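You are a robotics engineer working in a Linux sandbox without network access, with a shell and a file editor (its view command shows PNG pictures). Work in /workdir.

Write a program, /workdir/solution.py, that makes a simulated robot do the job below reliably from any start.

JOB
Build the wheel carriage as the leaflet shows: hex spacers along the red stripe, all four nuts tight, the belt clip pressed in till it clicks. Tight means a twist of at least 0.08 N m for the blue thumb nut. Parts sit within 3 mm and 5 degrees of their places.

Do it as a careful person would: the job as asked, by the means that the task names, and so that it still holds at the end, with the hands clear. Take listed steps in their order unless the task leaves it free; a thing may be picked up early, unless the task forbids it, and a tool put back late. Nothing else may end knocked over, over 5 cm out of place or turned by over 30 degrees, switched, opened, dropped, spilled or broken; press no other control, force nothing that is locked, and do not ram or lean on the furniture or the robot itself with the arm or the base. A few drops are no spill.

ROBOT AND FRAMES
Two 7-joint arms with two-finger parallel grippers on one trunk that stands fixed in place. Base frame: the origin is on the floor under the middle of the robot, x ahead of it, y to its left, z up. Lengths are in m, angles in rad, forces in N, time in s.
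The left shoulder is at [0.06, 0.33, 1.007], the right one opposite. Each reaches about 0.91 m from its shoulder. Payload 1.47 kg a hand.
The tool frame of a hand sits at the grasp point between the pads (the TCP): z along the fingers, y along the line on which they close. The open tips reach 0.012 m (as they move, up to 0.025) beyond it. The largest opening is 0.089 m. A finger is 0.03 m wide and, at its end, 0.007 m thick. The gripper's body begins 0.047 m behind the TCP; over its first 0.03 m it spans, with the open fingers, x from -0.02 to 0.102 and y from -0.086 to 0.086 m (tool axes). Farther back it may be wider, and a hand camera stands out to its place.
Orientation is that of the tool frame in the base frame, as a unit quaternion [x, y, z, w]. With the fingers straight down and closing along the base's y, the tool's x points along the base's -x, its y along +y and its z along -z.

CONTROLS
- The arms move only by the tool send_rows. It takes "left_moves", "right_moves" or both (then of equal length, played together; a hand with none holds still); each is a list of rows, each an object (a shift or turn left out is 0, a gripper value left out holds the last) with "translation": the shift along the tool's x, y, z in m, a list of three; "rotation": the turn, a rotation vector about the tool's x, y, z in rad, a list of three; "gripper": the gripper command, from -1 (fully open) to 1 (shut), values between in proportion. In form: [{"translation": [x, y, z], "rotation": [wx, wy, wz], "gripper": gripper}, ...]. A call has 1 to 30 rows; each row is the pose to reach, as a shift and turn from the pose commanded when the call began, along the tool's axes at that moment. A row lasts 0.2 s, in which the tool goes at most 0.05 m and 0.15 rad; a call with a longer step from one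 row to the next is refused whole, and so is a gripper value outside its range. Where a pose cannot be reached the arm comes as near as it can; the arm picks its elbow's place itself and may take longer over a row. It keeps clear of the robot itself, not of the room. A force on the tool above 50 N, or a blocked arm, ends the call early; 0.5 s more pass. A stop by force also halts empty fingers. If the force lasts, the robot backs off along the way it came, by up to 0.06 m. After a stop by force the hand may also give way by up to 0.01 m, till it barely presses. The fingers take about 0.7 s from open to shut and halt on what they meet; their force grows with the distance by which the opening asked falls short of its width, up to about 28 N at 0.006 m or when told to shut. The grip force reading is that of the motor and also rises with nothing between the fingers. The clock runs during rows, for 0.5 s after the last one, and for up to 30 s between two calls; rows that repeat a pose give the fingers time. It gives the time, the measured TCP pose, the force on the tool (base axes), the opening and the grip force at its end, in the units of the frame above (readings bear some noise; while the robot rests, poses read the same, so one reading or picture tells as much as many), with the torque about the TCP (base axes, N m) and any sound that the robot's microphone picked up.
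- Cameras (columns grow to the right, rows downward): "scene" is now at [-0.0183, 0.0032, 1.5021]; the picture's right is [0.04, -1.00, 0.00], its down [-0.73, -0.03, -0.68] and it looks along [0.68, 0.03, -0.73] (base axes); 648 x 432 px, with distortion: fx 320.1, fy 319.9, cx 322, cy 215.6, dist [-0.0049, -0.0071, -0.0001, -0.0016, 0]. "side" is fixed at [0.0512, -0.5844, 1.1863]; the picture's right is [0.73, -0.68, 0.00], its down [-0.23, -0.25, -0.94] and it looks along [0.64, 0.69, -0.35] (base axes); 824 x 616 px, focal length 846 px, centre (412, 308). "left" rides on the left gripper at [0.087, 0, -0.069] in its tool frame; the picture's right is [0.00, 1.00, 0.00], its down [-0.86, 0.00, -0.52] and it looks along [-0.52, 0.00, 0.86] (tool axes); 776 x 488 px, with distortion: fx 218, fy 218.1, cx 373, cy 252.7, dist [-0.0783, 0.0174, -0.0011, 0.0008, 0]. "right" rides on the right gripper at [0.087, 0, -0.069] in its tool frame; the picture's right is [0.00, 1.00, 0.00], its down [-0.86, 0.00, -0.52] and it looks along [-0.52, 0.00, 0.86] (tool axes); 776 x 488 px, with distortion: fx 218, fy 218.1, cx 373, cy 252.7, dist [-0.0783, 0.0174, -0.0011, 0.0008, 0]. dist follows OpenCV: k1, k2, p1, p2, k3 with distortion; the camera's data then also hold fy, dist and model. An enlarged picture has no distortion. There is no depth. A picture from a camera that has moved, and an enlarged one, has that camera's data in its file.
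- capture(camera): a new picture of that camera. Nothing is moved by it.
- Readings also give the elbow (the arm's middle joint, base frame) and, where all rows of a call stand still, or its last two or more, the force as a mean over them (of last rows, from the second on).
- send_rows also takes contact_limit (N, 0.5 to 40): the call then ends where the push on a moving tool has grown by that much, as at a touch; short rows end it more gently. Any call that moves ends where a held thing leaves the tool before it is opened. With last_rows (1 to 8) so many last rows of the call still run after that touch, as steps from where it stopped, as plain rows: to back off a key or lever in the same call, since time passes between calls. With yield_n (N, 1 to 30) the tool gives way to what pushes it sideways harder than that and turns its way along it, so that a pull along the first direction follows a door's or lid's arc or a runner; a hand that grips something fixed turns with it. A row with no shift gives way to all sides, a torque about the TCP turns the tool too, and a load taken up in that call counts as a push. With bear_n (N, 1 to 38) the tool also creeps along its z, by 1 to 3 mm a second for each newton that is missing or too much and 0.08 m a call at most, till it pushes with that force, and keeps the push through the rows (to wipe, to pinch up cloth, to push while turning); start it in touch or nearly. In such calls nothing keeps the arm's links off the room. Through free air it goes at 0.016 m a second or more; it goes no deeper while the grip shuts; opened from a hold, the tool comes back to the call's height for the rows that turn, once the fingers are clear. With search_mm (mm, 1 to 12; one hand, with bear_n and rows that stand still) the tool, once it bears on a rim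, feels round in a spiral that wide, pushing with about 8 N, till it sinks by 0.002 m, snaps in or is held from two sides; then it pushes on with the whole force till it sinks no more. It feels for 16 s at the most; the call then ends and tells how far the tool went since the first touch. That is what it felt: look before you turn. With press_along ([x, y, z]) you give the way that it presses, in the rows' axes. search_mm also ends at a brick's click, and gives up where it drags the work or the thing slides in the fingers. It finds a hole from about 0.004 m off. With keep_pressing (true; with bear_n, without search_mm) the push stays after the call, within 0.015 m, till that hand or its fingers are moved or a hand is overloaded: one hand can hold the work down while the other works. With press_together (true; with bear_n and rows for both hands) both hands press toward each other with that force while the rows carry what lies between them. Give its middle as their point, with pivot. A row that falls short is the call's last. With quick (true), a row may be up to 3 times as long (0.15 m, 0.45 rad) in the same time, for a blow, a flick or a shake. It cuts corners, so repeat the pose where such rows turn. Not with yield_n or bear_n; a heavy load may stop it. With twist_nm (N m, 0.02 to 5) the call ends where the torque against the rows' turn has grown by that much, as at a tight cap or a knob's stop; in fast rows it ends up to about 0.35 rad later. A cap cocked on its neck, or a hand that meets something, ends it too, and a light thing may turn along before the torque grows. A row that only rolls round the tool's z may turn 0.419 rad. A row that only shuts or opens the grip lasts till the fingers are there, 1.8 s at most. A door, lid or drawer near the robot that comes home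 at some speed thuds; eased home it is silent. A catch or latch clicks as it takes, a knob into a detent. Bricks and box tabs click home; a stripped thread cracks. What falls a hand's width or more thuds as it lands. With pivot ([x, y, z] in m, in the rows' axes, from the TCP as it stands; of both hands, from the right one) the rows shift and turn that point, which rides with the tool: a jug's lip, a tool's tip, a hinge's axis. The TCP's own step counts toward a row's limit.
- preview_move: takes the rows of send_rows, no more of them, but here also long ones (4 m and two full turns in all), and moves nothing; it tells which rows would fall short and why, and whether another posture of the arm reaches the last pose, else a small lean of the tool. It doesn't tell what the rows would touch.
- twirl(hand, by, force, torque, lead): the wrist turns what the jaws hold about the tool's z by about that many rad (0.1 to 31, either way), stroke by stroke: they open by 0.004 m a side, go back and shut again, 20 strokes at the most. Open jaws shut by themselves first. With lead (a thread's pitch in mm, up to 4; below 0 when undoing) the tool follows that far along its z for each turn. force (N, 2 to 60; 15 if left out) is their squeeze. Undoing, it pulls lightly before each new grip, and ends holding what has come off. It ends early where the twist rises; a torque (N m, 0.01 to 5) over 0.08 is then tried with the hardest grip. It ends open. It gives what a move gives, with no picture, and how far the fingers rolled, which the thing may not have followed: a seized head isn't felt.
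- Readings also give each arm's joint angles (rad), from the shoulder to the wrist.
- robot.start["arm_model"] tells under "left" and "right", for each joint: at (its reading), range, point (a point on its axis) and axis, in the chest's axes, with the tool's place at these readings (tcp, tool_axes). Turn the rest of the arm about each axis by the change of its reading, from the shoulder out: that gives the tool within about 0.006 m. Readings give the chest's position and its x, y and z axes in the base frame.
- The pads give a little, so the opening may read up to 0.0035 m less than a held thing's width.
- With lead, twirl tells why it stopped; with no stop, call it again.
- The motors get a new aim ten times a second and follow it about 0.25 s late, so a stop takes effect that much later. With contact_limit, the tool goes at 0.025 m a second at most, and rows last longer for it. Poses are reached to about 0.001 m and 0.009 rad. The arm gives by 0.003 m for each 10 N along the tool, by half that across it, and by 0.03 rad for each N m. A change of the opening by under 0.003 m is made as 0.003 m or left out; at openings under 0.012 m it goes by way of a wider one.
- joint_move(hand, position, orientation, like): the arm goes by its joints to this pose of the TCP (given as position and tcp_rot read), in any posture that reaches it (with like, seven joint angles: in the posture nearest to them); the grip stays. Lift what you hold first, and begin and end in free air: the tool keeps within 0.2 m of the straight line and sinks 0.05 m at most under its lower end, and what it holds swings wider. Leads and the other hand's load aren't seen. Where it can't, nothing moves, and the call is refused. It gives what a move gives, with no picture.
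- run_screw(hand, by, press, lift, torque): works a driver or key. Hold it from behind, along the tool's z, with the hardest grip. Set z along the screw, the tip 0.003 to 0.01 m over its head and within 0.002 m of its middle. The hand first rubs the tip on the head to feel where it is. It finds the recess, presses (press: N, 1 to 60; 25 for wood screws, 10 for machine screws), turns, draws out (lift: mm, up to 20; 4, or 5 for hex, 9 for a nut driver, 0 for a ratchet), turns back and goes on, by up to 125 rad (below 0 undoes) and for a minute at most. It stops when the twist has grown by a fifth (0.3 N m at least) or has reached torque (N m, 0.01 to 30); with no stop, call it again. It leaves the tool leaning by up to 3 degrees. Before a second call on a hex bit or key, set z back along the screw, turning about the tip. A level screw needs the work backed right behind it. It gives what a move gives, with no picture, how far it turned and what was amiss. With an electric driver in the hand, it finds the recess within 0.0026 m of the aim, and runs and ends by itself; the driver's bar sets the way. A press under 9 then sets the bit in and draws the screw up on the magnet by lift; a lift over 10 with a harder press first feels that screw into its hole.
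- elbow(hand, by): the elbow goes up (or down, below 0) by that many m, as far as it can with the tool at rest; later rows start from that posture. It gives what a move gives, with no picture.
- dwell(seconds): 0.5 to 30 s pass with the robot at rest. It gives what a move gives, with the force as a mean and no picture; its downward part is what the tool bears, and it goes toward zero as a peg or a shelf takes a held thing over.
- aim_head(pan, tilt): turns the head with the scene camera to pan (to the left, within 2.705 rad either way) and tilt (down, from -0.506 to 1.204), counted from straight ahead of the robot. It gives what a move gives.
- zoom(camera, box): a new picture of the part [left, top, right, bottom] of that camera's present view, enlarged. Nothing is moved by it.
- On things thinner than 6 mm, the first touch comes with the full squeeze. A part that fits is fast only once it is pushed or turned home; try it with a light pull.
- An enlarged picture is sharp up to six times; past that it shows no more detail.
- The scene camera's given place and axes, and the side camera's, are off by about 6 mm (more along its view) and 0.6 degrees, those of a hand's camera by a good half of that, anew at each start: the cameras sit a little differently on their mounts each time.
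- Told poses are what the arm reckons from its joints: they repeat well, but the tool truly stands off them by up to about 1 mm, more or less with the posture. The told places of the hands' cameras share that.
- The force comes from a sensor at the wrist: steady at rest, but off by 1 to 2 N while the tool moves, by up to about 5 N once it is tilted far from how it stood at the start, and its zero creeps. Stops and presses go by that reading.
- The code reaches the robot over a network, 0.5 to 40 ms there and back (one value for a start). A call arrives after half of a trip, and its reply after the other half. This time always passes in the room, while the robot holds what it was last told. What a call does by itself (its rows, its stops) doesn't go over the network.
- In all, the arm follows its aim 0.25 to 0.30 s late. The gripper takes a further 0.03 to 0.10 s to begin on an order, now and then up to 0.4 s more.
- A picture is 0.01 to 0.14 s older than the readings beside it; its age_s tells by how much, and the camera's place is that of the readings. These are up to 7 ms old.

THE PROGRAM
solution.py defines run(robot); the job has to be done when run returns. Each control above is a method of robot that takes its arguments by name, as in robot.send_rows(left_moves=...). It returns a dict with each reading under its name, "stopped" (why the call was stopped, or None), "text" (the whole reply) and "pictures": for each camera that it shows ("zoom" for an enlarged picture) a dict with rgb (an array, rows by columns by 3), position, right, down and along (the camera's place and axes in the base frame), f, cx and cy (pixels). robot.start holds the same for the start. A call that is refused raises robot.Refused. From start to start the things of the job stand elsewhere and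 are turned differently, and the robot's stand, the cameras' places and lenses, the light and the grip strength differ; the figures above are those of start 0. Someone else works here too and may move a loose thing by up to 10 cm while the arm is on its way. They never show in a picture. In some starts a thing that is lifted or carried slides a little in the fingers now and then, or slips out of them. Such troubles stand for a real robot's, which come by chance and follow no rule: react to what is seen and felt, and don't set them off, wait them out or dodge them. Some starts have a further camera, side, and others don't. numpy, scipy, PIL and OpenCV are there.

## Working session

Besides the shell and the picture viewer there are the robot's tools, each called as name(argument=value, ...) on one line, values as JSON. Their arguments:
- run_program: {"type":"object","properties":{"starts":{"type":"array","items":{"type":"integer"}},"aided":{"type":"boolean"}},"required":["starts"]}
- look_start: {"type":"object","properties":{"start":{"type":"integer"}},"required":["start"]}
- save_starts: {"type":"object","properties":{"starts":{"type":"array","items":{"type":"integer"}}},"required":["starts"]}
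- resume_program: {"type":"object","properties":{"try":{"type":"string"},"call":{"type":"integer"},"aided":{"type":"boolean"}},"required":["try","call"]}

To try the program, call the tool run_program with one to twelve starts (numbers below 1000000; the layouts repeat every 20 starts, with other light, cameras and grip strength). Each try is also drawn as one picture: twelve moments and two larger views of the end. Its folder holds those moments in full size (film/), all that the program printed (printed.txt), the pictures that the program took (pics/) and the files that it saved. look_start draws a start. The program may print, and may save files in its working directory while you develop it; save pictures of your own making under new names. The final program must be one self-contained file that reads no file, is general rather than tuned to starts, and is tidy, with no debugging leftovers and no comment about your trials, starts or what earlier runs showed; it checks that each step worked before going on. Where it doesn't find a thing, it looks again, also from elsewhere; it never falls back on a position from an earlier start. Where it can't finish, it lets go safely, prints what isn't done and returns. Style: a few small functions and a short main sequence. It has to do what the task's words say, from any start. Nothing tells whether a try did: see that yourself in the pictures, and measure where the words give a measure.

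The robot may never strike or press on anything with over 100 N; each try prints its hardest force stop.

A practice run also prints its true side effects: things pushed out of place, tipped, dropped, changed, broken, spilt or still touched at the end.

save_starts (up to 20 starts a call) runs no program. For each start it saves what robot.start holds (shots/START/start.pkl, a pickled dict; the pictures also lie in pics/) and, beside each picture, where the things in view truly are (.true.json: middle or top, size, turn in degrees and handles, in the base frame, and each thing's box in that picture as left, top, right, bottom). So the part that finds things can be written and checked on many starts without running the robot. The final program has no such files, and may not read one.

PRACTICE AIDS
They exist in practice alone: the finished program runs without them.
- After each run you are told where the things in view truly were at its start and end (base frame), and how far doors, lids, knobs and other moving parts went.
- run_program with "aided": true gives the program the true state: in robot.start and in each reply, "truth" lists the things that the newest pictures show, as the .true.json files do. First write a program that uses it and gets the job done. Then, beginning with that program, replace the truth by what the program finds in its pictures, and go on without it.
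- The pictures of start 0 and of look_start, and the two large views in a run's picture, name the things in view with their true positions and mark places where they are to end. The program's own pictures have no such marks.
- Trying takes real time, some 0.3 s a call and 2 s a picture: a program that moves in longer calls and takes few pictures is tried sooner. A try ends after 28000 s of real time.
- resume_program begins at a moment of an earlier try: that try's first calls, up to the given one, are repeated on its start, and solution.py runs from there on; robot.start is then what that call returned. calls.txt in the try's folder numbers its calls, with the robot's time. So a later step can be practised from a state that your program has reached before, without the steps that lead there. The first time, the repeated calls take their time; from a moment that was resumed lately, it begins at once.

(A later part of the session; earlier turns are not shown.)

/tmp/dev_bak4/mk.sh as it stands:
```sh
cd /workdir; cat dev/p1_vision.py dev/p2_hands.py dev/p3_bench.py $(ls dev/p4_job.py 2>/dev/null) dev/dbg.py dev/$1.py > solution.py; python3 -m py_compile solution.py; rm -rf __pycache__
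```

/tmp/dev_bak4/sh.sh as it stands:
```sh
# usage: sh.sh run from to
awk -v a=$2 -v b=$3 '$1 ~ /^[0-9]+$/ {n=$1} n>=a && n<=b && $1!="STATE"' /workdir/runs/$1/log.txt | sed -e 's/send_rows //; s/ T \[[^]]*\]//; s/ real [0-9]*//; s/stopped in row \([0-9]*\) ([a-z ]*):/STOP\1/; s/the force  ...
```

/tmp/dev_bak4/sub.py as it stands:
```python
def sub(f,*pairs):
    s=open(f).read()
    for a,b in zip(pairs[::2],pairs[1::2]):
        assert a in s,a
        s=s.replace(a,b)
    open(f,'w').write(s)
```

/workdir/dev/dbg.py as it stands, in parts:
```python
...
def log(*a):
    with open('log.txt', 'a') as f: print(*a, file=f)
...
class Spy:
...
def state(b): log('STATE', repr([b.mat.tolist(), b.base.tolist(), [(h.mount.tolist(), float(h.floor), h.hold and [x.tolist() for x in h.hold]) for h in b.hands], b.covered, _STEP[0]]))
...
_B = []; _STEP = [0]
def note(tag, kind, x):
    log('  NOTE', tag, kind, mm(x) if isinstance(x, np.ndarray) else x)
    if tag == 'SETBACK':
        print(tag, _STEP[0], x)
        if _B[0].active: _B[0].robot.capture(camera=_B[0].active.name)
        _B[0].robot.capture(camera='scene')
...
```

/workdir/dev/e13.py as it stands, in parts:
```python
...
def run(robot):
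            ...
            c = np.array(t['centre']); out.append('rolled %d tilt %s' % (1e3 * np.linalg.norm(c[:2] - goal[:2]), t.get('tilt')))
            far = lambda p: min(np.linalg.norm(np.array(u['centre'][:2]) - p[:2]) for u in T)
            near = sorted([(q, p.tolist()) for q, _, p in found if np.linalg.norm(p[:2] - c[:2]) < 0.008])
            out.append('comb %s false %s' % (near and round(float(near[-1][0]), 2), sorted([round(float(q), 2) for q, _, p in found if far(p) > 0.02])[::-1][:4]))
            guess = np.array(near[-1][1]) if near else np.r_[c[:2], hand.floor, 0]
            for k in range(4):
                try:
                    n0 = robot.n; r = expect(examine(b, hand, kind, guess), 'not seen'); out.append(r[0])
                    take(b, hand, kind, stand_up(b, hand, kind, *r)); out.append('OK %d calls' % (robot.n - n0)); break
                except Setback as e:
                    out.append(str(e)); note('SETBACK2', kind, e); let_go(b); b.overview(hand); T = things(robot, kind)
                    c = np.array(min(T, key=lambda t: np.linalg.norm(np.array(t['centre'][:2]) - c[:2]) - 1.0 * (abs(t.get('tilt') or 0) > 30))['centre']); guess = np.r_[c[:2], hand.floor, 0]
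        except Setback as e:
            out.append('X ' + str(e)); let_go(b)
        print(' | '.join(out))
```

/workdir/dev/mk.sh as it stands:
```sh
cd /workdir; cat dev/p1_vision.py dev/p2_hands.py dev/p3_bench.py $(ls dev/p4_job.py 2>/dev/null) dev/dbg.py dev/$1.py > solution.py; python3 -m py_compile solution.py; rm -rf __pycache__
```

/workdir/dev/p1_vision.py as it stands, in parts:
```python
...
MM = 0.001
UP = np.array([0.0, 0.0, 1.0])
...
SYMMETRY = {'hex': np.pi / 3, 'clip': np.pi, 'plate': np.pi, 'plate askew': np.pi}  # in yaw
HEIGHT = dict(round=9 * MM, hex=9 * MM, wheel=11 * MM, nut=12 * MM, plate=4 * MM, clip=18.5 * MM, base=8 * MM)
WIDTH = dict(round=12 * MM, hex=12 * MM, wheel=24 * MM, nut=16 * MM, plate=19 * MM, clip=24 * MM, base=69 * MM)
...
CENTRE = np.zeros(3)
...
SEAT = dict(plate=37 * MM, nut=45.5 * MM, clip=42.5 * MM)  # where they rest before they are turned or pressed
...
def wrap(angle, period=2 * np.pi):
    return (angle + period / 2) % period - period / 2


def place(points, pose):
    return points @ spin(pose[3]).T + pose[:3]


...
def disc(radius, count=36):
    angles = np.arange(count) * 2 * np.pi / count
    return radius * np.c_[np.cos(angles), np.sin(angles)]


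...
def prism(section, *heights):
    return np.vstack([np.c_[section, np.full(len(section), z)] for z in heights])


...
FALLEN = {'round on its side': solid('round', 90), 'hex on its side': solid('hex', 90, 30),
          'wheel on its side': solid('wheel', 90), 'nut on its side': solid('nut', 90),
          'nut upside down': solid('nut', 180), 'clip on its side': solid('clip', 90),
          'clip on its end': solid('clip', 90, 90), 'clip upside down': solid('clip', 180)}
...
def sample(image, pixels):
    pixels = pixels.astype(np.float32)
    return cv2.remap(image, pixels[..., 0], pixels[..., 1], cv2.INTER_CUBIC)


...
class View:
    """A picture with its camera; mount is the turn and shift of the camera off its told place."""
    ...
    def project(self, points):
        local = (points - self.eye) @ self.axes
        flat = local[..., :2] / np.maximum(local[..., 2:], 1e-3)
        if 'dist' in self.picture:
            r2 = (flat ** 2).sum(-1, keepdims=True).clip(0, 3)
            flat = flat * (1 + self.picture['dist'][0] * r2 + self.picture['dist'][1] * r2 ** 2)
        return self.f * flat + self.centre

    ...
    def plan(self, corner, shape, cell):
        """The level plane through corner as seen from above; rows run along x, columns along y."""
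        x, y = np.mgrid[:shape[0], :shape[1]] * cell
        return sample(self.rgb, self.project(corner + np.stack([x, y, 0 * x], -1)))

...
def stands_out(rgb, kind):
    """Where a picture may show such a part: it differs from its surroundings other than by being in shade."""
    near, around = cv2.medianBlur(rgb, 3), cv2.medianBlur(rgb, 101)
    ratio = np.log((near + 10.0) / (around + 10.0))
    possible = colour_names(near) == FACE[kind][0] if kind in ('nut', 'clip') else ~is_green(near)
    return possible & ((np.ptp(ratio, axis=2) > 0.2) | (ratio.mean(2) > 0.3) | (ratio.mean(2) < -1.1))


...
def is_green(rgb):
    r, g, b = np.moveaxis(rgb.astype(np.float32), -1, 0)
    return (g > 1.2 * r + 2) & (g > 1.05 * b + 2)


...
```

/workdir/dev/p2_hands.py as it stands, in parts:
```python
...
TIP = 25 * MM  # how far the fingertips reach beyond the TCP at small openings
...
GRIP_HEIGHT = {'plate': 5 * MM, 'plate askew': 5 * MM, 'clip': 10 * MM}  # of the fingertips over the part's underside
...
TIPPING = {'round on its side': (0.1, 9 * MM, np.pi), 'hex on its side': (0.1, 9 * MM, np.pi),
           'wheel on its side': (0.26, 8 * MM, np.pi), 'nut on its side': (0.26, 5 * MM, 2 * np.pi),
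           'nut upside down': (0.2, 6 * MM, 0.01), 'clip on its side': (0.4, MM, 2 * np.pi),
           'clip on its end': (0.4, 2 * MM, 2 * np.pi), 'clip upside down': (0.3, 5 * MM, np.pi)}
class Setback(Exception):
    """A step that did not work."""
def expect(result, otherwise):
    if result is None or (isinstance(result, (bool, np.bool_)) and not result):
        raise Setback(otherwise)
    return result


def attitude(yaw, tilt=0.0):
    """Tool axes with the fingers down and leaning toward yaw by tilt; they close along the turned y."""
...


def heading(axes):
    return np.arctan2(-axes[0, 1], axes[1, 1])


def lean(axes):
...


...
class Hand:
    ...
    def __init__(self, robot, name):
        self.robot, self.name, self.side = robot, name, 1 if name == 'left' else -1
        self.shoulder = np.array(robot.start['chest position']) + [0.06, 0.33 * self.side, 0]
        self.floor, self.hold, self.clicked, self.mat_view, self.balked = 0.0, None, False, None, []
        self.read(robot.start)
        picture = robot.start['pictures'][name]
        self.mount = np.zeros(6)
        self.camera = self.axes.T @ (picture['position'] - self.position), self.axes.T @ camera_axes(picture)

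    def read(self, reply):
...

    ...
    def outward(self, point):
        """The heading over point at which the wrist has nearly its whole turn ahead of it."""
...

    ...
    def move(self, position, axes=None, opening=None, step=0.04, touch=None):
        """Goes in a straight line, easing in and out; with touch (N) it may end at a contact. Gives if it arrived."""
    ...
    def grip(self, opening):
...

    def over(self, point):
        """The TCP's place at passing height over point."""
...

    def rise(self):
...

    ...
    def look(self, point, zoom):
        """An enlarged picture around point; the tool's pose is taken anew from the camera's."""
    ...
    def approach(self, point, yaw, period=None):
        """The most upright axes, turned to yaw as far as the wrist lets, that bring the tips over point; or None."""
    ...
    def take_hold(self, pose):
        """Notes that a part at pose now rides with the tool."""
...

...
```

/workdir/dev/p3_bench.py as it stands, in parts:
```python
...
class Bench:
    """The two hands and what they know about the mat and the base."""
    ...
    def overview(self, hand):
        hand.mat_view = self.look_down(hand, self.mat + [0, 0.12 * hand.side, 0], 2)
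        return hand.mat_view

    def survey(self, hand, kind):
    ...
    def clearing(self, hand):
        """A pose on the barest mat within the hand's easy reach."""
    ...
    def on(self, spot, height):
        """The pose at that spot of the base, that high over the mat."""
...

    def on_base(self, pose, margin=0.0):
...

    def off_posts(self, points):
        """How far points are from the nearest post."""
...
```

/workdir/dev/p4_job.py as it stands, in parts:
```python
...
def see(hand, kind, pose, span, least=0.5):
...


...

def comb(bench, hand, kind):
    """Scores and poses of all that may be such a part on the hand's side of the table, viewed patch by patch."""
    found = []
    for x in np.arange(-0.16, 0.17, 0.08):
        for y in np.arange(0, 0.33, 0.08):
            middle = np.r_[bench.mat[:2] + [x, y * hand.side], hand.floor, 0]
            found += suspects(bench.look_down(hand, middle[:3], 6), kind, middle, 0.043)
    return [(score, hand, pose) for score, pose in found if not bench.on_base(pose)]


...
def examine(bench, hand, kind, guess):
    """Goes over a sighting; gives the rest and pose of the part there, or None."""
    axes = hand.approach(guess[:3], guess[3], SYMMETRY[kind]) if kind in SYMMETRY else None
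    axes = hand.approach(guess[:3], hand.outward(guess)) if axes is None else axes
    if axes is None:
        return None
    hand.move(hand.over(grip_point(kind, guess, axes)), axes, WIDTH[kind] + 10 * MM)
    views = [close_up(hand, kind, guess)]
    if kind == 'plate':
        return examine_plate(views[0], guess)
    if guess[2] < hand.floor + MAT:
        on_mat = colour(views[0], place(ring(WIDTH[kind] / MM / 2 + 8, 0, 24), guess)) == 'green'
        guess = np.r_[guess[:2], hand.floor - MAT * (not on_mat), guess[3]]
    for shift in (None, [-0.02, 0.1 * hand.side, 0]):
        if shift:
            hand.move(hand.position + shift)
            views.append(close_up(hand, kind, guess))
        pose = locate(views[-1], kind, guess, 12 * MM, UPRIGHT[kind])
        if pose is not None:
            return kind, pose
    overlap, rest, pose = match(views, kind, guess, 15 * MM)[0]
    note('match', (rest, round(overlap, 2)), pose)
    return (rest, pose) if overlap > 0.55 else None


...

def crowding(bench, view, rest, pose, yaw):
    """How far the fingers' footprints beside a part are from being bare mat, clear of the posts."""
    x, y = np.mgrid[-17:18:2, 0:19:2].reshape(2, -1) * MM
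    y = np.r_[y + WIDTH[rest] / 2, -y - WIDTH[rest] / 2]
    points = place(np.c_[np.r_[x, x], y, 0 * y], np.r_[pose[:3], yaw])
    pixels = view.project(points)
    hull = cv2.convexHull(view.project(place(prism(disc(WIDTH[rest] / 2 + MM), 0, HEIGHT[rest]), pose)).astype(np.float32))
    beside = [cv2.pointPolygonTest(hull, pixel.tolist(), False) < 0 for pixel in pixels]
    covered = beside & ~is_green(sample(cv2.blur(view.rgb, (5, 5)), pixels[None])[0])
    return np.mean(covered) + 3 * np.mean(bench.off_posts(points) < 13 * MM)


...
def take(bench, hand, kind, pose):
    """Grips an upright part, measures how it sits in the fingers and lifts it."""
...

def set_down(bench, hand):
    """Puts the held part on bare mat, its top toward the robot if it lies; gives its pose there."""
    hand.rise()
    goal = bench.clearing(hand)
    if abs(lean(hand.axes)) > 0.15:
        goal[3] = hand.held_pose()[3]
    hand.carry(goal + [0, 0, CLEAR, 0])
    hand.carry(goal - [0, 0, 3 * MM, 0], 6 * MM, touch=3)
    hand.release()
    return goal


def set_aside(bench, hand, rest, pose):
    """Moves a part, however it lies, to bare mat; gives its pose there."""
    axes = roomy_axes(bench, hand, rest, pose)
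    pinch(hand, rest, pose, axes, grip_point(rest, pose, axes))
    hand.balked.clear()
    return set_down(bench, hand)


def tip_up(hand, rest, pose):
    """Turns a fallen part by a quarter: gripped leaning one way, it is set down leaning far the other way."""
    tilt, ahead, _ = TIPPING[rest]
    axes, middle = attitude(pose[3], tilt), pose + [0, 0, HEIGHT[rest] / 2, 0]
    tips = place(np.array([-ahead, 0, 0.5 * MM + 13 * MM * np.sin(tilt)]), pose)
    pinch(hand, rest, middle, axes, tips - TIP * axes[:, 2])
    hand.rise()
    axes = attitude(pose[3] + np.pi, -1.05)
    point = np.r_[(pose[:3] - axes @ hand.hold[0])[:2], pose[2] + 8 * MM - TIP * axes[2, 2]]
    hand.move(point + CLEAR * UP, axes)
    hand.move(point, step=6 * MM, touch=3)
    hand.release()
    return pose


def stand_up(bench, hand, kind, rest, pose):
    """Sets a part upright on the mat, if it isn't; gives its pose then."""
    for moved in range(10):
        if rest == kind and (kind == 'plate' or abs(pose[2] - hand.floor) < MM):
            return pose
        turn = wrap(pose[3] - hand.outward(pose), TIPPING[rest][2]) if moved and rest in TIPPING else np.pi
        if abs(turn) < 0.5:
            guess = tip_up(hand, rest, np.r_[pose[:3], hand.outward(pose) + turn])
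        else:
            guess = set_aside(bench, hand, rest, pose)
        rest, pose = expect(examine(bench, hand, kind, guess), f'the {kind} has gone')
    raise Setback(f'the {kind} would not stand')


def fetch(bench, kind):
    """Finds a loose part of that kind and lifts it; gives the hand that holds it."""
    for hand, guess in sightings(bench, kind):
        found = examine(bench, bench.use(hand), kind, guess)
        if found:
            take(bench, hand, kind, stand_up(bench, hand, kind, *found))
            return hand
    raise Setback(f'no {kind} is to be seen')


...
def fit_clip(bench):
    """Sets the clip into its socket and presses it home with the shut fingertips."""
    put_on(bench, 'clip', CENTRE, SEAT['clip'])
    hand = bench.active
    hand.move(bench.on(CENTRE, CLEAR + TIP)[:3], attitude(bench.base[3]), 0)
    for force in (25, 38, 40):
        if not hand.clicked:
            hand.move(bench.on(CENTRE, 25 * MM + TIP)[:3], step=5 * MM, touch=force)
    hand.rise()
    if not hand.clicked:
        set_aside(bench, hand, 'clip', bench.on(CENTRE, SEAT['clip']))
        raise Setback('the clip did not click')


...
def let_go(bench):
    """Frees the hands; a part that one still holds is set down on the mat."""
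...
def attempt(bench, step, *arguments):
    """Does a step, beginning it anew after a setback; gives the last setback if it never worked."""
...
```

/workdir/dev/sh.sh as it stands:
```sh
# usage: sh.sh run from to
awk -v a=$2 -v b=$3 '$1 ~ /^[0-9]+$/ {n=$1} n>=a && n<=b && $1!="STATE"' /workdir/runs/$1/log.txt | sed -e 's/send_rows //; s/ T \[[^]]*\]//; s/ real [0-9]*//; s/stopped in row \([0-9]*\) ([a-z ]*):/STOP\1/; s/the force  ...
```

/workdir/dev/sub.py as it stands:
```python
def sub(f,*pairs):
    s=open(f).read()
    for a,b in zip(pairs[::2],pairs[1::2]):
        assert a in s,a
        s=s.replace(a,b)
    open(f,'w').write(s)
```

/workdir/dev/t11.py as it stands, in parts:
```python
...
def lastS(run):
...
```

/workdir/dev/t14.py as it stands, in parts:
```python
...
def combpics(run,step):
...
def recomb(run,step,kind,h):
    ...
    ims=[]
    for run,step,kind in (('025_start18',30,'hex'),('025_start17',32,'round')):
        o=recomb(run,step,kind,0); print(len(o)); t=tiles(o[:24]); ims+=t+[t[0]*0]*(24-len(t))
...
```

View /workdir/dev/m.png

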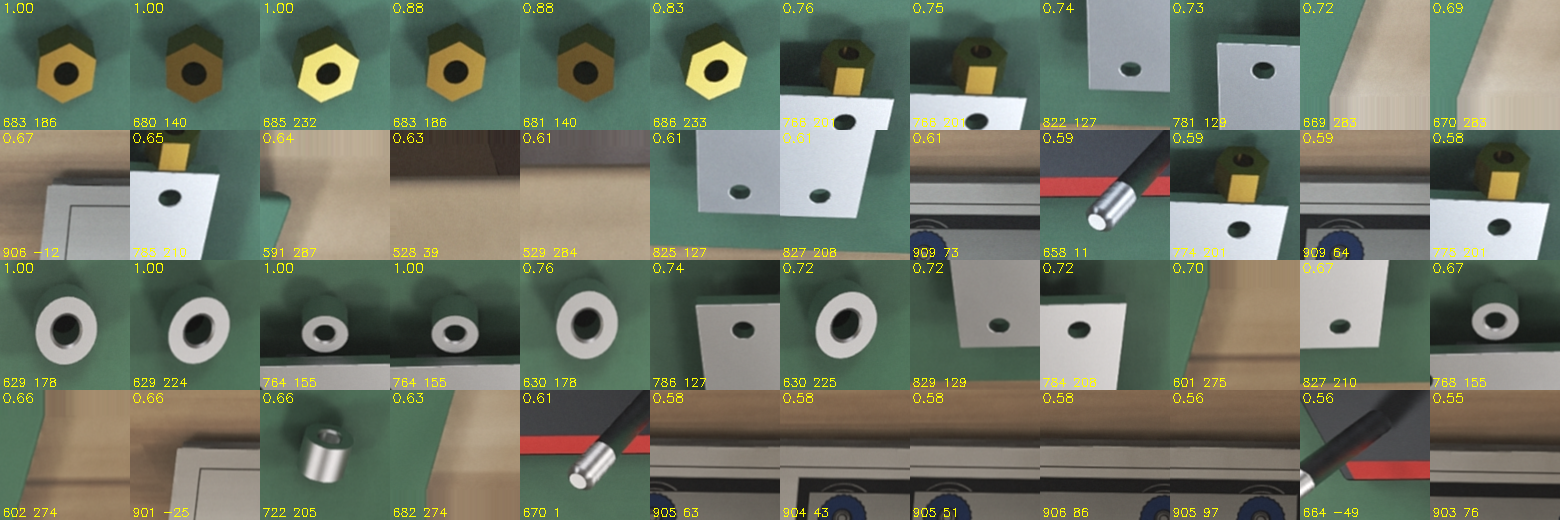

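```bash
cd /workdir; cat > /tmp/ed.py <<'E'
import sys; sys.path.insert(0,'dev')
from sub import sub
s=open('dev/p4_job.py').read()
a=s.index('def crowding'); b=s.index('def set_down')
s=s[:a]+'''def crowding(bench, view, rest, pose, yaw, ahead):
    """How far the fingers' places beside a part are from being over bare mat and clear of the posts."""
    x, y = np.mgrid[-17:18:2, 0:19:2].reshape(2, -1) * MM
    footprints = np.c_[np.r_[x, x] + ahead, np.r_[y + WIDTH[rest] / 2, -y - WIDTH[rest] / 2]]
    points = place(prism(footprints, 0, 9 * MM), np.r_[pose[:3], yaw])
    pixels = view.project(points)
    hull = cv2.convexHull(view.project(place(prism(disc(WIDTH[rest] / 2 + MM), 0, HEIGHT[rest]), pose)).astype(np.float32))
    beside = [cv2.pointPolygonTest(hull, pixel.tolist(), False) < 0 for pixel in pixels]
    covered = beside & ~is_green(sample(cv2.blur(view.rgb, (5, 5)), pixels[None])[0])
    return 3 * np.mean(covered) + 6 * np.mean(bench.off_posts(points) < 13 * MM)


def roomy_grip(bench, hand, rest, pose):
    """Tool axes for gripping a part, and how far ahead of it the fingers' middle goes, so that they have room."""
    period = SYMMETRY.get(rest, np.pi / 2 if rest in FALLEN else np.pi / 12)
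    first = pose[3] if rest in SYMMETRY or rest in FALLEN else hand.outward(pose)
    first = heading(expect(hand.approach(pose[:3], first, period), 'a part is out of reach'))
    view, options = hand.look(pose[:3], 4), []
    for turn in np.arange(0, np.pi - 0.01, np.pi / 12 if rest in FALLEN else period):
        yaw = first + hand.side * turn
        axes = hand.approach(pose[:3], yaw, 2 * np.pi)
        if axes is None:
            continue
        for ahead, cost in ((lead(axes), 0), (-10.5 * MM, 0.12), (10.5 * MM, 0.12)):
            balks = sum(abs(wrap(yaw - old, np.pi)) < 0.4 and abs(ahead - was) < 4 * MM for old, was in hand.balked)
            cost += 0.03 * turn + 0.3 * abs(wrap(turn, period)) + 0.4 * balks
            options.append((cost + crowding(bench, view, rest, pose, yaw, ahead), axes, ahead))
    return min(options, key=lambda option: option[0])[1:]


def lead(axes):
    """How far leaning fingers go past a part, so that their lower corner meets it."""
    return np.clip(40 * np.sin(lean(axes)), -8, 8) * MM


def grip_point(rest, pose, axes, ahead):
    """Where the TCP goes so that the pads' lower ends meet the part."""
    low = GRIP_HEIGHT.get(rest, 1.2 * MM) + 13 * MM * abs(np.sin(lean(axes)))
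    return pose[:3] + low * UP - ahead * axes[:, 0] * [1, 1, 0] - TIP * axes[:, 2]


def pinch(hand, rest, pose, axes, point):
    """Lowers the open fingers round a part and shuts them."""
    hand.move(hand.over(point), axes, WIDTH[rest] + 10 * MM)
    expect(hand.move(point, axes, step=6 * MM, touch=3), f'the fingers met something beside the {rest}')
    hand.grip(0)
    expect(6 * MM < hand.width < WIDTH[rest] + 3 * MM, f'the grip missed the {rest}')
    hand.take_hold(pose)


def grasp(bench, hand, rest, pose):
    """Grips a part, however it lies; gives how far off the fingers' middle it is."""
    axes, ahead = roomy_grip(bench, hand, rest, pose)
    note('grip', rest, (round(heading(axes), 2), round(lean(axes), 2), round(ahead / MM, 1)))
    hand.balked.append((heading(axes), ahead))
    pinch(hand, rest, pose, axes, grip_point(rest, pose, axes, ahead))
    hand.balked.clear()
    return abs(ahead)


def lift(hand, kind, pose):
    """Measures how the gripped part sits in the fingers and lifts it."""
    expect(hand.width > WIDTH[kind] - 2.5 * MM, f'the {kind} sits askew in the fingers')
    pose = expect(see(hand, kind, pose, 4 * MM, 0.25), f'the {kind} shifted in the grip')
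    hand.take_hold(np.r_[pose[:3], wrap(pose[3], np.pi) if kind in ('clip', 'plate') else heading(hand.axes)])
    hand.rise()


'''+s[b:]
a=s.index('def set_aside'); b=s.index('def tip_up')
s=s[:a]+s[b:]
a=s.index('def stand_up'); b=s.index('def fetch')
s=s[:a]+'''def take(bench, hand, kind, rest, pose):
    """Lifts a part, first standing it on bare mat if it lies or can't be gripped squarely where it is."""
    for moved in range(10):
        turn = wrap(pose[3] - hand.outward(pose), TIPPING[rest][2]) if moved and rest in TIPPING else np.pi
        if abs(turn) < 0.5:
            guess = tip_up(hand, rest, np.r_[pose[:3], hand.outward(pose) + turn])
        else:
            square = grasp(bench, hand, rest, pose) < (MM if kind == 'nut' else 9 * MM)
            if square and rest == kind and (kind == 'plate' or abs(pose[2] - hand.floor) < MM):
                return lift(hand, kind, pose)
            guess = set_down(bench, hand)
        rest, pose = expect(examine(bench, hand, kind, guess), f'the {kind} has gone')
    raise Setback(f'the {kind} would not stand')


'''+s[b:]
open('dev/p4_job.py','w').write(s)
sub('dev/p4_job.py',
"take(bench, hand, kind, stand_up(bench, hand, kind, *found))","take(bench, hand, kind, *found)",
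"grip_point(kind, guess, axes))","grip_point(kind, guess, axes, lead(axes)))",
'''        set_aside(bench, hand, 'clip', bench.on(CENTRE, SEAT['clip']))
''','''        grasp(bench, hand, 'clip', bench.on(CENTRE, SEAT['clip']))
''',
'''def comb(bench, hand, kind):
    """Scores and poses of all that may be such a part on the hand's side of the table, viewed patch by patch."""
    found = []
''','''def change(hand, pose):
    """How much the place of pose differs between the hand's first and latest overview."""
    corner = pose[:3] + np.array([-5, -5, 6]) * MM
    then, now = [View(view.picture, hand.mount).plan(corner, (11, 11), MM) for view in (hand.first_view, hand.mat_view)]
    return np.mean(abs(np.log((now + 20.0) / (then + 20.0))).max(2))


def comb(bench, hand, kind):
    """Scores and poses of what may be such a part, newly come to the hand's side of the table; patch by patch."""
    found = []
    bench.overview(hand)
''',
"for score, pose in found if not bench.on_base(pose)]","for score, pose in found if not bench.on_base(pose) and change(hand, pose) > 0.2]")
sub('dev/p3_bench.py','''        return hand.mat_view
''','''        hand.first_view = hand.first_view or hand.mat_view
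        return hand.mat_view
''')
sub('dev/p2_hands.py',"self.floor, self.hold, self.clicked, self.mat_view, self.balked = 0.0, None, False, None, []",
"self.floor, self.clicked, self.balked = 0.0, False, []\n        self.hold = self.first_view = self.mat_view = None")
sub('dev/p1_vision.py',"if kind in ('nut', 'clip') else ~is_green","if kind in ('nut', 'clip', 'hex') else ~is_green")
sub('dev/e13.py',"take(b, hand, kind, stand_up(b, hand, kind, *r))","take(b, hand, kind, *r)")
E
python3 /tmp/ed.py; sh dev/mk.sh e13; cat > /tmp/t.py <<'E'
import sys; sys.path.insert(0,'dev')
from t14 import *
for run,step,kind in (('025_start18',30,'hex'),('025_start17',32,'round'),('025_start17',33,'round')):
    o=recomb(run,step,kind,0); ns=combpics(run,step)
    class Hd: pass
    h=Hd(); h.first_view=view(run,26,0)[0]; h.mat_view=view(run,ns[-1]+1,0)[0]; h.mount=np.array(lastS(run)[2][0][0]); print(h.first_view.f,h.mat_view.f)
    print(' '.join('%.2f(%d,%d):%.2f'%(q,p[0]*1e3,p[1]*1e3,change(h,p)) for q,p,v in o[:26]))
E
python3 /tmp/t.py
```

```text
399.1 399.5
1.00(683,186):0.06 1.00(680,140):0.05 1.00(685,232):0.07 0.75(686,233):0.06 0.75(767,201):0.81 0.74(767,200):0.80 0.72(684,186):0.06 0.71(682,140):0.05
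399.3 399.3
1.00(629,178):0.09 1.00(629,224):0.09 1.00(764,155):0.86 1.00(764,155):0.87 0.76(630,178):0.09 0.74(786,127):0.09 0.72(630,225):0.09 0.72(829,129):0.11 0.72(784,208):0.08 0.70(601,275):0.09 0.67(827,210):0.11 0.67(768,155):0.88 0.66(602,274):0.09 0.66(901,-25):0.07 0.66(722,205):0.57 0.63(682,274):0.08 0.61(670,1):0.54 0.58(905,63):0.09 0.58(904,43):0.09 0.58(905,51):0.09 0.58(906,86):0.06 0.56(905,97):0.06 0.56(664,-49):0.64 0.55(903,76):0.07 0.55(900,35):0.07 0.54(682,273):0.08
399.3 399.3
1.00(628,224):0.10 1.00(764,155):0.86 1.00(748,219):0.69 1.00(762,197):0.75 1.00(764,155):0.85 1.00(762,197):0.76 0.74(786,127):0.11 0.73(630,225):0.11 0.72(829,129):0.11 0.70(601,275):0.08 0.70(783,207):0.10 0.69(602,274):0.09 0.67(901,-25):0.08 0.66(827,210):0.12 0.66(767,155):0.91 0.65(749,219):0.72 0.62(682,273):0.09 0.62(670,1):0.54 0.59(762,197):0.78 0.58(904,63):0.09 0.58(903,43):0.07 0.58(904,54):0.07 0.58(904,82):0.10 0.56(665,-49):0.58 0.55(682,273):0.09 0.55(900,35):0.09
```

```bash
cd /workdir; python3 - <<'E'
import sys; sys.path.insert(0,'dev')
from sub import sub
sub('dev/p4_job.py',"if not bench.on_base(pose) and change(hand, pose) > 0.2]","\n            if not bench.on_base(pose) and (score == 1 or change(hand, pose) > 0.25)]")
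sub('dev/p4_job.py',"in found \n","in found\n")
E
cat > dev/e13.py <<'E'
_comb, _survey, _examine, ON, OUT = comb, Bench.survey, examine, [None], []
def comb(b, hand, kind): return [c for c in _comb(b, hand, kind) if change(hand, c[2]) > 0.25] if hand is ON[0] else []
Bench.survey = lambda b, hand, kind: _survey(b, hand, kind) if not ON[0] else [p for p in _survey(b, hand, kind) if change(hand, p) > 0.25] if hand is ON[0] else []
def examine(b, hand, kind, guess):
    r = _examine(b, hand, kind, guess); OUT.append(r and r[0].replace(kind, '').replace(' on its ', '') or ('up' if r else '-')); return r
@guard
def run(robot):
    robot = Spy(robot); b = Bench(robot); _B.append(b)
    y = [t for t in robot.truth if 'base' in t['name']][0]['centre'][1]
    plan = {-8: ['round'] * 6, -5: ['hex'] * 6, 7: ['nut', 'nut', 'nut', 'nut', 'wheel', 'wheel'], -13: ['clip'] * 6}
    plan = plan[min(plan, key=lambda k: abs(k - y * 1e3))]
    attempt(b, get_ready); attempt(b, bring_base); hand = None
    for i, kind in enumerate(plan):
        log('== %d drop %s' % (30 + i, kind)); ON[0] = None; b.upset = False; state(b)
        try:
            if hand is None or hand.hold is None or kind != plan[i - 1]:
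                let_go(b); hand = fetch(b, kind)
            goal = b.clearing(hand)
            hand.move(goal[:3] + [0, 0, (0.05, 0.075, 0.03)[i % 3] + TIP], attitude(goal[3] + i % 2 * hand.side * 1.2, (0.8, 0.5, 1.0, 0.7, 0.9, 0.6)[i]))
            hand.hold = None; hand.grip(hand.width + 0.01); hand.rise()
        except Setback as e:
            print('X', e); let_go(b); continue
        ON[0] = hand; OUT[:] = [kind]; n0 = robot.n
        for k in range(5):
            try:
                hand = fetch(b, kind); OUT.append('OK %d' % (robot.n - n0)); break
            except Setback as e:
                OUT.append('!' + str(e)[:22]); note('SETBACK2', kind, e); let_go(b)
        print(' | '.join(OUT))
E
sh dev/mk.sh e13
```

```text
(no output)
```

run_program(starts=[17,18,19,20], aided=true)

```text
start 17: the program ran to its end; ended at 5043 s after 2302 calls; force stops 0; side effects: none; picture: runs/026_start17/film.png
truly, at the start (base frame, m): carriage base plate middle [0.748, -0.008, 0.774], turned -89.0 degrees; round spacer middle [0.631, 0.086, 0.752], turned -89.0 degrees; round spacer middle [0.63, 0.178, 0.752], turned -89.0 degrees; black guide wheel middle [0.639, -0.099, 0.753], turned -89.0 degrees; round spacer middle [0.63, 0.132, 0.752], turned -89.0 degrees; round spacer middle [0.629, 0.224, 0.752], turned -89.0 degrees; black guide wheel middle [0.64, -0.154, 0.753], turned -89.0 degrees; brass hex spacer middle [0.686, 0.087, 0.752], turned -89.0 degrees; brass hex spacer middle [0.685, 0.179, 0.752], turned -89.0 degrees; black guide wheel middle [0.641, -0.209, 0.753], turned -89.0 degrees; brass hex spacer middle [0.685, 0.133, 0.752], turned -89.0 degrees; brass hex spacer middle [0.684, 0.225, 0.752], turned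 -89.0 degrees; black guide wheel middle [0.641, -0.264, 0.753], turned -89.0 degrees; carriage top plate middle [0.8, 0.168, 0.762], turned -89.0 degrees; blue thumb nut middle [0.704, -0.103, 0.754], turned -89.0 degrees; blue thumb nut middle [0.705, -0.155, 0.754], turned -89.0 degrees
truly, at the end (base frame, m): carriage base plate middle [0.635, -0.008, 0.774], turned -90.0 degrees; round spacer middle [0.731, 0.163, 0.754], turned -8.0 degrees; round spacer middle [0.733, 0.222, 0.754], turned 81.0 degrees; black guide wheel middle [0.639, -0.099, 0.753], turned -89.0 degrees; round spacer middle [0.726, 0.238, 0.754], turned 6.0 degrees; round spacer middle [0.695, 0.188, 0.754], turned 157.0 degrees; black guide wheel middle [0.64, -0.154, 0.753], turned -89.0 degrees; brass hex spacer middle [0.686, 0.087, 0.752], turned -89.0 degrees; brass hex spacer middle [0.634, 0.163, 0.752], turned -116.0 degrees; black guide wheel middle [0.641, -0.209, 0.753], turned -89.0 degrees; brass hex spacer middle [0.686, 0.133, 0.752], turned -89.0 degrees; brass hex spacer middle [0.684, 0.225, 0.752], turned -89.0 degrees; black guide wheel middle [0.641, -0.264, 0.753], turned -89.0 degrees; carriage top plate middle [0.8, 0.168, 0.762], turned -89.0 degrees; blue thumb nut middle [0.704, -0.103, 0.754], turned -89.0 degrees; blue thumb nut middle [0.705, -0.155, 0.754], turned -89.0 degrees
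X a part slipped out of the fingers
round | side | side | side | side | side | side | side | side | side | side | side | !the round would not st | side | side | side | !a part slipped out of  | side | side | side | side | side | side | side | side | side | side | side | !the round would not st | side | side | side | side | side | side | side | side | side | side | side | !the round would not st | side | side | side | !a part slipped out of 
round | up | OK 11
round | up | !the round shifted in t | side | side | side | side | side | side | side | side | side | side | side | !the round would not st | side | side | side | side | side | side | side | side | side | side | side | !the round would not st | side | side | side | side | side | side | side | side | side | side | side | !the round would not st | up | OK 624
round | side | side | side | side | side | side | side | side | side | side | side | !the round would not st | side | side | side | side | side | side | side | side | side | side | side | !the round would not st | side | side | side | side | side | side | side | side | side | side | side | !the round would not st | side | !the fingers met someth | side | side | side | side | side | side | side | side | side | side | side | !the round would not st
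X no round is to be seen

start 18: the program ran to its end; ended at 1998 s after 966 calls; force stops 0; side effects: carriage spacer20 is still touched; picture: runs/026_start18/film.png
truly, at the start (base frame, m): carriage base plate middle [0.733, -0.005, 0.774], turned -93.0 degrees; round spacer middle [0.623, 0.096, 0.752], turned -93.0 degrees; round spacer middle [0.628, 0.188, 0.752], turned -93.0 degrees; black guide wheel middle [0.619, -0.089, 0.753], turned -93.0 degrees; round spacer middle [0.625, 0.142, 0.752], turned -93.0 degrees; round spacer middle [0.63, 0.234, 0.752], turned -93.0 degrees; black guide wheel middle [0.616, -0.144, 0.753], turned -93.0 degrees; brass hex spacer middle [0.678, 0.093, 0.752], turned -93.0 degrees; brass hex spacer middle [0.683, 0.185, 0.752], turned -93.0 degrees; black guide wheel middle [0.613, -0.199, 0.753], turned -93.0 degrees; brass hex spacer middle [0.68, 0.139, 0.752], turned -93.0 degrees; brass hex spacer middle [0.685, 0.231, 0.752], turned -93.0 degrees; black guide wheel middle [0.611, -0.254, 0.753], turned -93.0 degrees; carriage top plate middle [0.797, 0.167, 0.762], turned -93.0 degrees; blue thumb nut middle [0.684, -0.097, 0.754], turned -93.0 degrees; blue thumb nut middle [0.681, -0.149, 0.754], turned -93.0 degrees
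truly, at the end (base frame, m): carriage base plate middle [0.623, 0.001, 0.774], turned -90.0 degrees; round spacer middle [0.623, 0.096, 0.752], turned -93.0 degrees; round spacer middle [0.628, 0.188, 0.752], turned -93.0 degrees; black guide wheel middle [0.619, -0.089, 0.753], turned -93.0 degrees; round spacer middle [0.626, 0.142, 0.752], turned -93.0 degrees; round spacer middle [0.63, 0.234, 0.752], turned -93.0 degrees; black guide wheel middle [0.616, -0.144, 0.753], turned -93.0 degrees; brass hex spacer middle [0.727, 0.195, 0.827], turned 112.0 degrees; brass hex spacer middle [0.683, 0.185, 0.752], turned -93.0 degrees; black guide wheel middle [0.613, -0.199, 0.753], turned -93.0 degrees; brass hex spacer middle [0.68, 0.139, 0.752], turned -93.0 degrees; brass hex spacer middle [0.685, 0.231, 0.752], turned -93.0 degrees; black guide wheel middle [0.611, -0.254, 0.753], turned -93.0 degrees; carriage top plate middle [0.797, 0.167, 0.762], turned -93.0 degrees; blue thumb nut middle [0.684, -0.097, 0.754], turned -93.0 degrees; blue thumb nut middle [0.681, -0.149, 0.754], turned -93.0 degrees
hex | side | side | side | side | up | OK 93
hex | up | side | side | side | side | side | side | side | side | side | side | !the hex would not stan | side | side | side | side | side | side | side | side | !a part slipped out of  | up | OK 320
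hex | side | side | up | OK 66
hex | side | side | side | side | side | side | side | side | side | side | side | !the hex would not stan | side | side | side | side | side | side | side | side | up | OK 318
hex | up | up | OK 23
hex | side | side | up | OK 64

start 19: the program ran to its end; ended at 769 s after 503 calls; force stops 0; side effects: carriage wheel0 is still touched; picture: runs/026_start19/film.png
truly, at the start (base frame, m): carriage base plate middle [0.739, 0.007, 0.774], turned -91.0 degrees; round spacer middle [0.626, 0.104, 0.752], turned -91.0 degrees; round spacer middle [0.628, 0.196, 0.752], turned -91.0 degrees; black guide wheel middle [0.627, -0.081, 0.753], turned -91.0 degrees; round spacer middle [0.627, 0.15, 0.752], turned -91.0 degrees; round spacer middle [0.628, 0.242, 0.752], turned -91.0 degrees; black guide wheel middle [0.626, -0.136, 0.753], turned -91.0 degrees; brass hex spacer middle [0.681, 0.103, 0.752], turned -91.0 degrees; brass hex spacer middle [0.682, 0.195, 0.752], turned -91.0 degrees; black guide wheel middle [0.625, -0.191, 0.753], turned -91.0 degrees; brass hex spacer middle [0.682, 0.149, 0.752], turned -91.0 degrees; brass hex spacer middle [0.683, 0.241, 0.752], turned -91.0 degrees; black guide wheel middle [0.624, -0.246, 0.753], turned -91.0 degrees; carriage top plate middle [0.797, 0.181, 0.762], turned -91.0 degrees; blue thumb nut middle [0.692, -0.087, 0.754], turned -91.0 degrees; blue thumb nut middle [0.691, -0.139, 0.754], turned -91.0 degrees
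truly, at the end (base frame, m): carriage base plate middle [0.62, 0.005, 0.774], turned -90.0 degrees; round spacer middle [0.626, 0.104, 0.752], turned -91.0 degrees; round spacer middle [0.628, 0.196, 0.752], turned -91.0 degrees; black guide wheel middle [0.729, -0.166, 0.827], turned 107.0 degrees; round spacer middle [0.627, 0.15, 0.752], turned -91.0 degrees; round spacer middle [0.628, 0.242, 0.752], turned -91.0 degrees; black guide wheel middle [0.626, -0.136, 0.753], turned -91.0 degrees; brass hex spacer middle [0.681, 0.103, 0.752], turned -91.0 degrees; brass hex spacer middle [0.683, 0.195, 0.752], turned -91.0 degrees; black guide wheel middle [0.625, -0.191, 0.753], turned -91.0 degrees; brass hex spacer middle [0.682, 0.149, 0.752], turned -91.0 degrees; brass hex spacer middle [0.683, 0.241, 0.752], turned -91.0 degrees; black guide wheel middle [0.624, -0.246, 0.753], turned -91.0 degrees; carriage top plate middle [0.797, 0.181, 0.762], turned -91.0 degrees; blue thumb nut middle [0.692, -0.087, 0.754], turned -91.0 degrees; blue thumb nut middle [0.691, -0.139, 0.754], turned -91.0 degrees
X the grip missed the nut
X the grip missed the nut
X the grip missed the nut
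X the grip missed the nut
wheel | up | !the wheel shifted in t | side | side | side | up | OK 125
wheel | up | !the wheel sits askew i | up | !the wheel sits askew i | up | !the wheel sits askew i | up | !the wheel sits askew i | side | side | up | OK 247

start 20: the program ran to its end; ended at 1056 s after 473 calls; force stops 0; side effects: carriage clip is still touched; pressed on wall alcove with the arm or base; picture: runs/026_start20/film.png
truly, at the start (base frame, m): carriage base plate middle [0.735, -0.013, 0.774], turned -90.0 degrees; round spacer middle [0.62, 0.082, 0.752], turned -90.0 degrees; round spacer middle [0.619, 0.174, 0.752], turned -90.0 degrees; black guide wheel middle [0.625, -0.103, 0.753], turned -90.0 degrees; round spacer middle [0.62, 0.128, 0.752], turned -90.0 degrees; round spacer middle [0.619, 0.22, 0.752], turned -90.0 degrees; black guide wheel middle [0.625, -0.158, 0.753], turned -90.0 degrees; brass hex spacer middle [0.675, 0.082, 0.752], turned -90.0 degrees; brass hex spacer middle [0.674, 0.174, 0.752], turned -90.0 degrees; black guide wheel middle [0.625, -0.213, 0.753], turned -90.0 degrees; brass hex spacer middle [0.675, 0.128, 0.752], turned -90.0 degrees; brass hex spacer middle [0.674, 0.22, 0.752], turned -90.0 degrees; black guide wheel middle [0.625, -0.268, 0.753], turned -90.0 degrees; carriage top plate middle [0.789, 0.162, 0.762], turned -90.0 degrees; blue thumb nut middle [0.69, -0.108, 0.754], turned -90.0 degrees; blue thumb nut middle [0.69, -0.16, 0.754], turned -90.0 degrees
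truly, at the end (base frame, m): carriage base plate middle [0.632, -0.013, 0.774], turned -90.0 degrees; round spacer middle [0.62, 0.082, 0.752], turned -90.0 degrees; round spacer middle [0.619, 0.174, 0.752], turned -90.0 degrees; black guide wheel middle [0.625, -0.103, 0.753], turned -90.0 degrees; round spacer middle [0.62, 0.128, 0.752], turned -90.0 degrees; round spacer middle [0.619, 0.22, 0.752], turned -90.0 degrees; black guide wheel middle [0.625, -0.158, 0.753], turned -90.0 degrees; brass hex spacer middle [0.675, 0.082, 0.752], turned -90.0 degrees; brass hex spacer middle [0.674, 0.174, 0.752], turned -90.0 degrees; black guide wheel middle [0.625, -0.213, 0.753], turned -90.0 degrees; brass hex spacer middle [0.675, 0.128, 0.752], turned -90.0 degrees; brass hex spacer middle [0.674, 0.22, 0.752], turned -90.0 degrees; black guide wheel middle [0.625, -0.268, 0.753], turned -90.0 degrees; carriage top plate middle [0.789, 0.162, 0.762], turned -90.0 degrees; blue thumb nut middle [0.69, -0.108, 0.754], turned -90.0 degrees; blue thumb nut middle [0.69, -0.16, 0.754], turned -90.0 degrees
clip |  upside down |  upside down | !the arm did not get to | side | side | up | OK 73
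clip | up | OK 11
clip | side | side | up | OK 39
clip |  upside down |  upside down | side | side | up | OK 68
clip | side | side | !the arm did not get to | !the arm did not get to | up |  upside down | !the arm did not get to | side | side | up | OK 115
clip | side | !a part slipped out of  | up | side | up | OK 84
```

```bash
cd /workdir; cat > dev/f.sh <<'E'
# usage: f.sh run from to [width]  compact log
sh /workdir/dev/sh.sh $1 $2 $3 400 | sed -e 's/ q7 \([-0-9.]*\)/ q\1/; s/ t [0-9.]*//; s/.press_along.: \[[^]]*\]//; s/np.float[0-9]*//g; s/{.contact_limit.: \([0-9]*\)}/c\1/' | grep -v "zoom\|capture" | awk '/ fit /{if($NF>b){b=$NF;l=$0};n=1;next} {if(n){print l;n=0;b=0} print}' | sed -e "${5:-s/ el \[[^]]*\]//}" | cut -c1-${4:-130}
E
sh dev/f.sh 026_start19 56 68; echo; grep -n "NOTE match\|NOTE grip" runs/026_start17/log.txt | sed -n '3,14p' | cut -c1-110 | sed 's/np.float[0-9]*//g'; n=$(grep -A1 "NOTE match" runs/026_start17/log.txt | grep -v "NOTE\|--" | sed -n 2p | cut -d' ' -f1); sh dev/f.sh 026_start17 $n $((n+16))
```

```text
56 left 15  p [565.0 255.4 971.3] e [5.7 -0.2 0.3] F [0.3 -0.3 0.0] w 88.7 0.1 q-2.826  
57 right 8  p [644.9 -154.0 971.1] e [0.2 -15.1 0.1] F [-0.2 -0.2 0.5] w 88.7 0.1 q-2.611  
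    fit nut [626.32 -79.66 747.55 0.0] share 0.95
60 right 9  p [626.3 -80.5 847.2] e [17.8 0.0 -0.1] F [0.0 0.0 0.5] w 26.1 0.1 q-2.779  
    fit nut [625.92 -80.16 747.55 0.0] share 0.99
  NOTE grip nut ((-0.73) (-0.0) (-0.0))
63 right 15  p [625.6 -80.3 848.1] e [-41.6 0.1 -0.0] F [0.1 0.1 0.3] w 26.1 0.1 q-1.824  
64 right 23 {'cl': 3} p [625.5 -80.9 773.8] e [-42.1 0.1 -0.0] F [-0.1 0.1 0.4] w 26.1 0.0 q-1.787  
65 right 1  p [625.6 -80.9 773.9] e [-42.1 0.1 -0.0] F [-0.3 0.0 0.6] w 24.1 27.9 q-1.787  
66 left 1  p [564.9 255.2 971.4] e [5.7 -0.2 0.3] F [0.1 -0.1 0.1] w 88.7 0.0 q-2.826  
67 right 1  p [625.6 -80.9 773.8] e [-42.1 0.1 -0.0] F [-0.2 0.0 0.3] w 30.7 0.1 q-1.787  
68 right 11  p [625.6 -80.1 847.6] e [-42.1 0.1 -0.0] F [-0.2 0.2 0.3] w 30.7 0.0 q-1.815  
== 31 drop nut

411:  NOTE match ('round on its side', (0.72)) [782.0, 256.0, 747.54, 37.5]
413:  NOTE grip round on its side ((2.23), (-0.1), (-4.0))
428:  NOTE match ('round on its side', (0.65)) [731.0, 205.0, 747.54, 82.5]
430:  NOTE grip round on its side ((-0.13), (-0.0), (-0.0))
449:  NOTE match ('round on its side', (0.65)) [730.5, 205.5, 747.54, 82.5]
451:  NOTE grip round on its side ((-0.13), (-0.0), (-0.0))
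470:  NOTE match ('round on its side', (0.65)) [730.0, 204.5, 747.54, 82.5]
472:  NOTE grip round on its side ((-0.13), (-0.0), (-0.0))
491:  NOTE match ('round on its side', (0.64)) [730.0, 205.0, 747.54, 82.5]
493:  NOTE grip round on its side ((-0.13), (-0.0), (-0.0))
512:  NOTE match ('round on its side', (0.65)) [731.0, 204.5, 747.54, 82.5]
514:  NOTE grip round on its side ((-0.13), (-0.0), (-0.0))
  NOTE grip round on its side ((-0.13) (-0.0) (-0.0))
134 left 8  p [730.4 204.8 848.5] e [-7.5 0.2 -0.1] F [-0.3 -0.2 -0.1] w 21.6 0.1 q-2.93  
135 left 23 {'cl': 3} p [731.6 205.4 773.6] e [-7.6 -0.2 0.0] F [-0.3 -0.1 -0.2] w 21.6 0.1 q-2.909  
136 left 1  p [731.6 205.4 773.6] e [-7.6 -0.2 0.0] F [-0.2 -0.1 -0.2] w 11.2 27.6 q-2.909  
137 left 11  p [731.4 205.6 847.2] e [-7.6 -0.3 0.0] F [-0.2 0.0 -0.2] w 11.2 27.7 q-2.927  
138 left 17  p [730.9 205.3 847.6] e [60.3 -0.3 -0.0] F [-0.2 -0.2 -0.2] w 11.2 28.3 q-1.813  
139 left 17  p [731.3 204.6 847.8] e [128.8 -0.2 0.1] F [-0.2 -0.1 -0.1] w 11.2 27.8 q-0.695  
140 left 17  p [731.4 204.4 848.2] e [-163.2 -0.4 0.1] F [-0.4 -0.1 0.0] w 11.2 27.9 q0.415  
141 left 17  p [730.0 204.0 848.7] e [-94.7 -0.1 0.1] F [-0.1 -0.1 -0.1] w 11.2 27.6 q1.524  
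142 left 24 {'cl': 3} p [730.1 203.4 773.4] e [-94.7 -0.1 0.1] F [0.0 0.0 0.4] w 11.2 28.1 q1.508 STOP22 F
143 left 1  p [730.0 203.5 773.3] e [-94.7 -0.1 0.1] F [-0.2 -0.2 -0.1] w 18.4 0.1 q1.508  
144 left 11  p [730.6 203.8 847.7] e [-94.7 -0.1 0.1] F [-0.1 -0.1 -0.2] w 18.4 0.1 q1.527  
145 left 30  p [729.8 203.9 847.3] e [130.3 -0.1 0.0] F [-0.3 -0.1 0.0] w 22.4 0.0 q-0.667  
146 left 30  p [730.5 205.0 847.8] e [-5.0 -0.1 0.0] F [-0.2 -0.2 0.1] w 22.4 0.1 q-2.876  
    fit round [728.08 207.29 747.54 -4.87] share 0.22
148 left 8  p [710.0 304.9 848.1] e [-5.0 -0.1 0.0] F [-0.2 -0.1 -0.1] w 22.4 0.1 q-3.0  
    fit round [727.46 206.54 747.54 -4.87] share 0.29
  NOTE match ('round on its side' (0.65)) [730.5 205.5 747.54 82.5]
```

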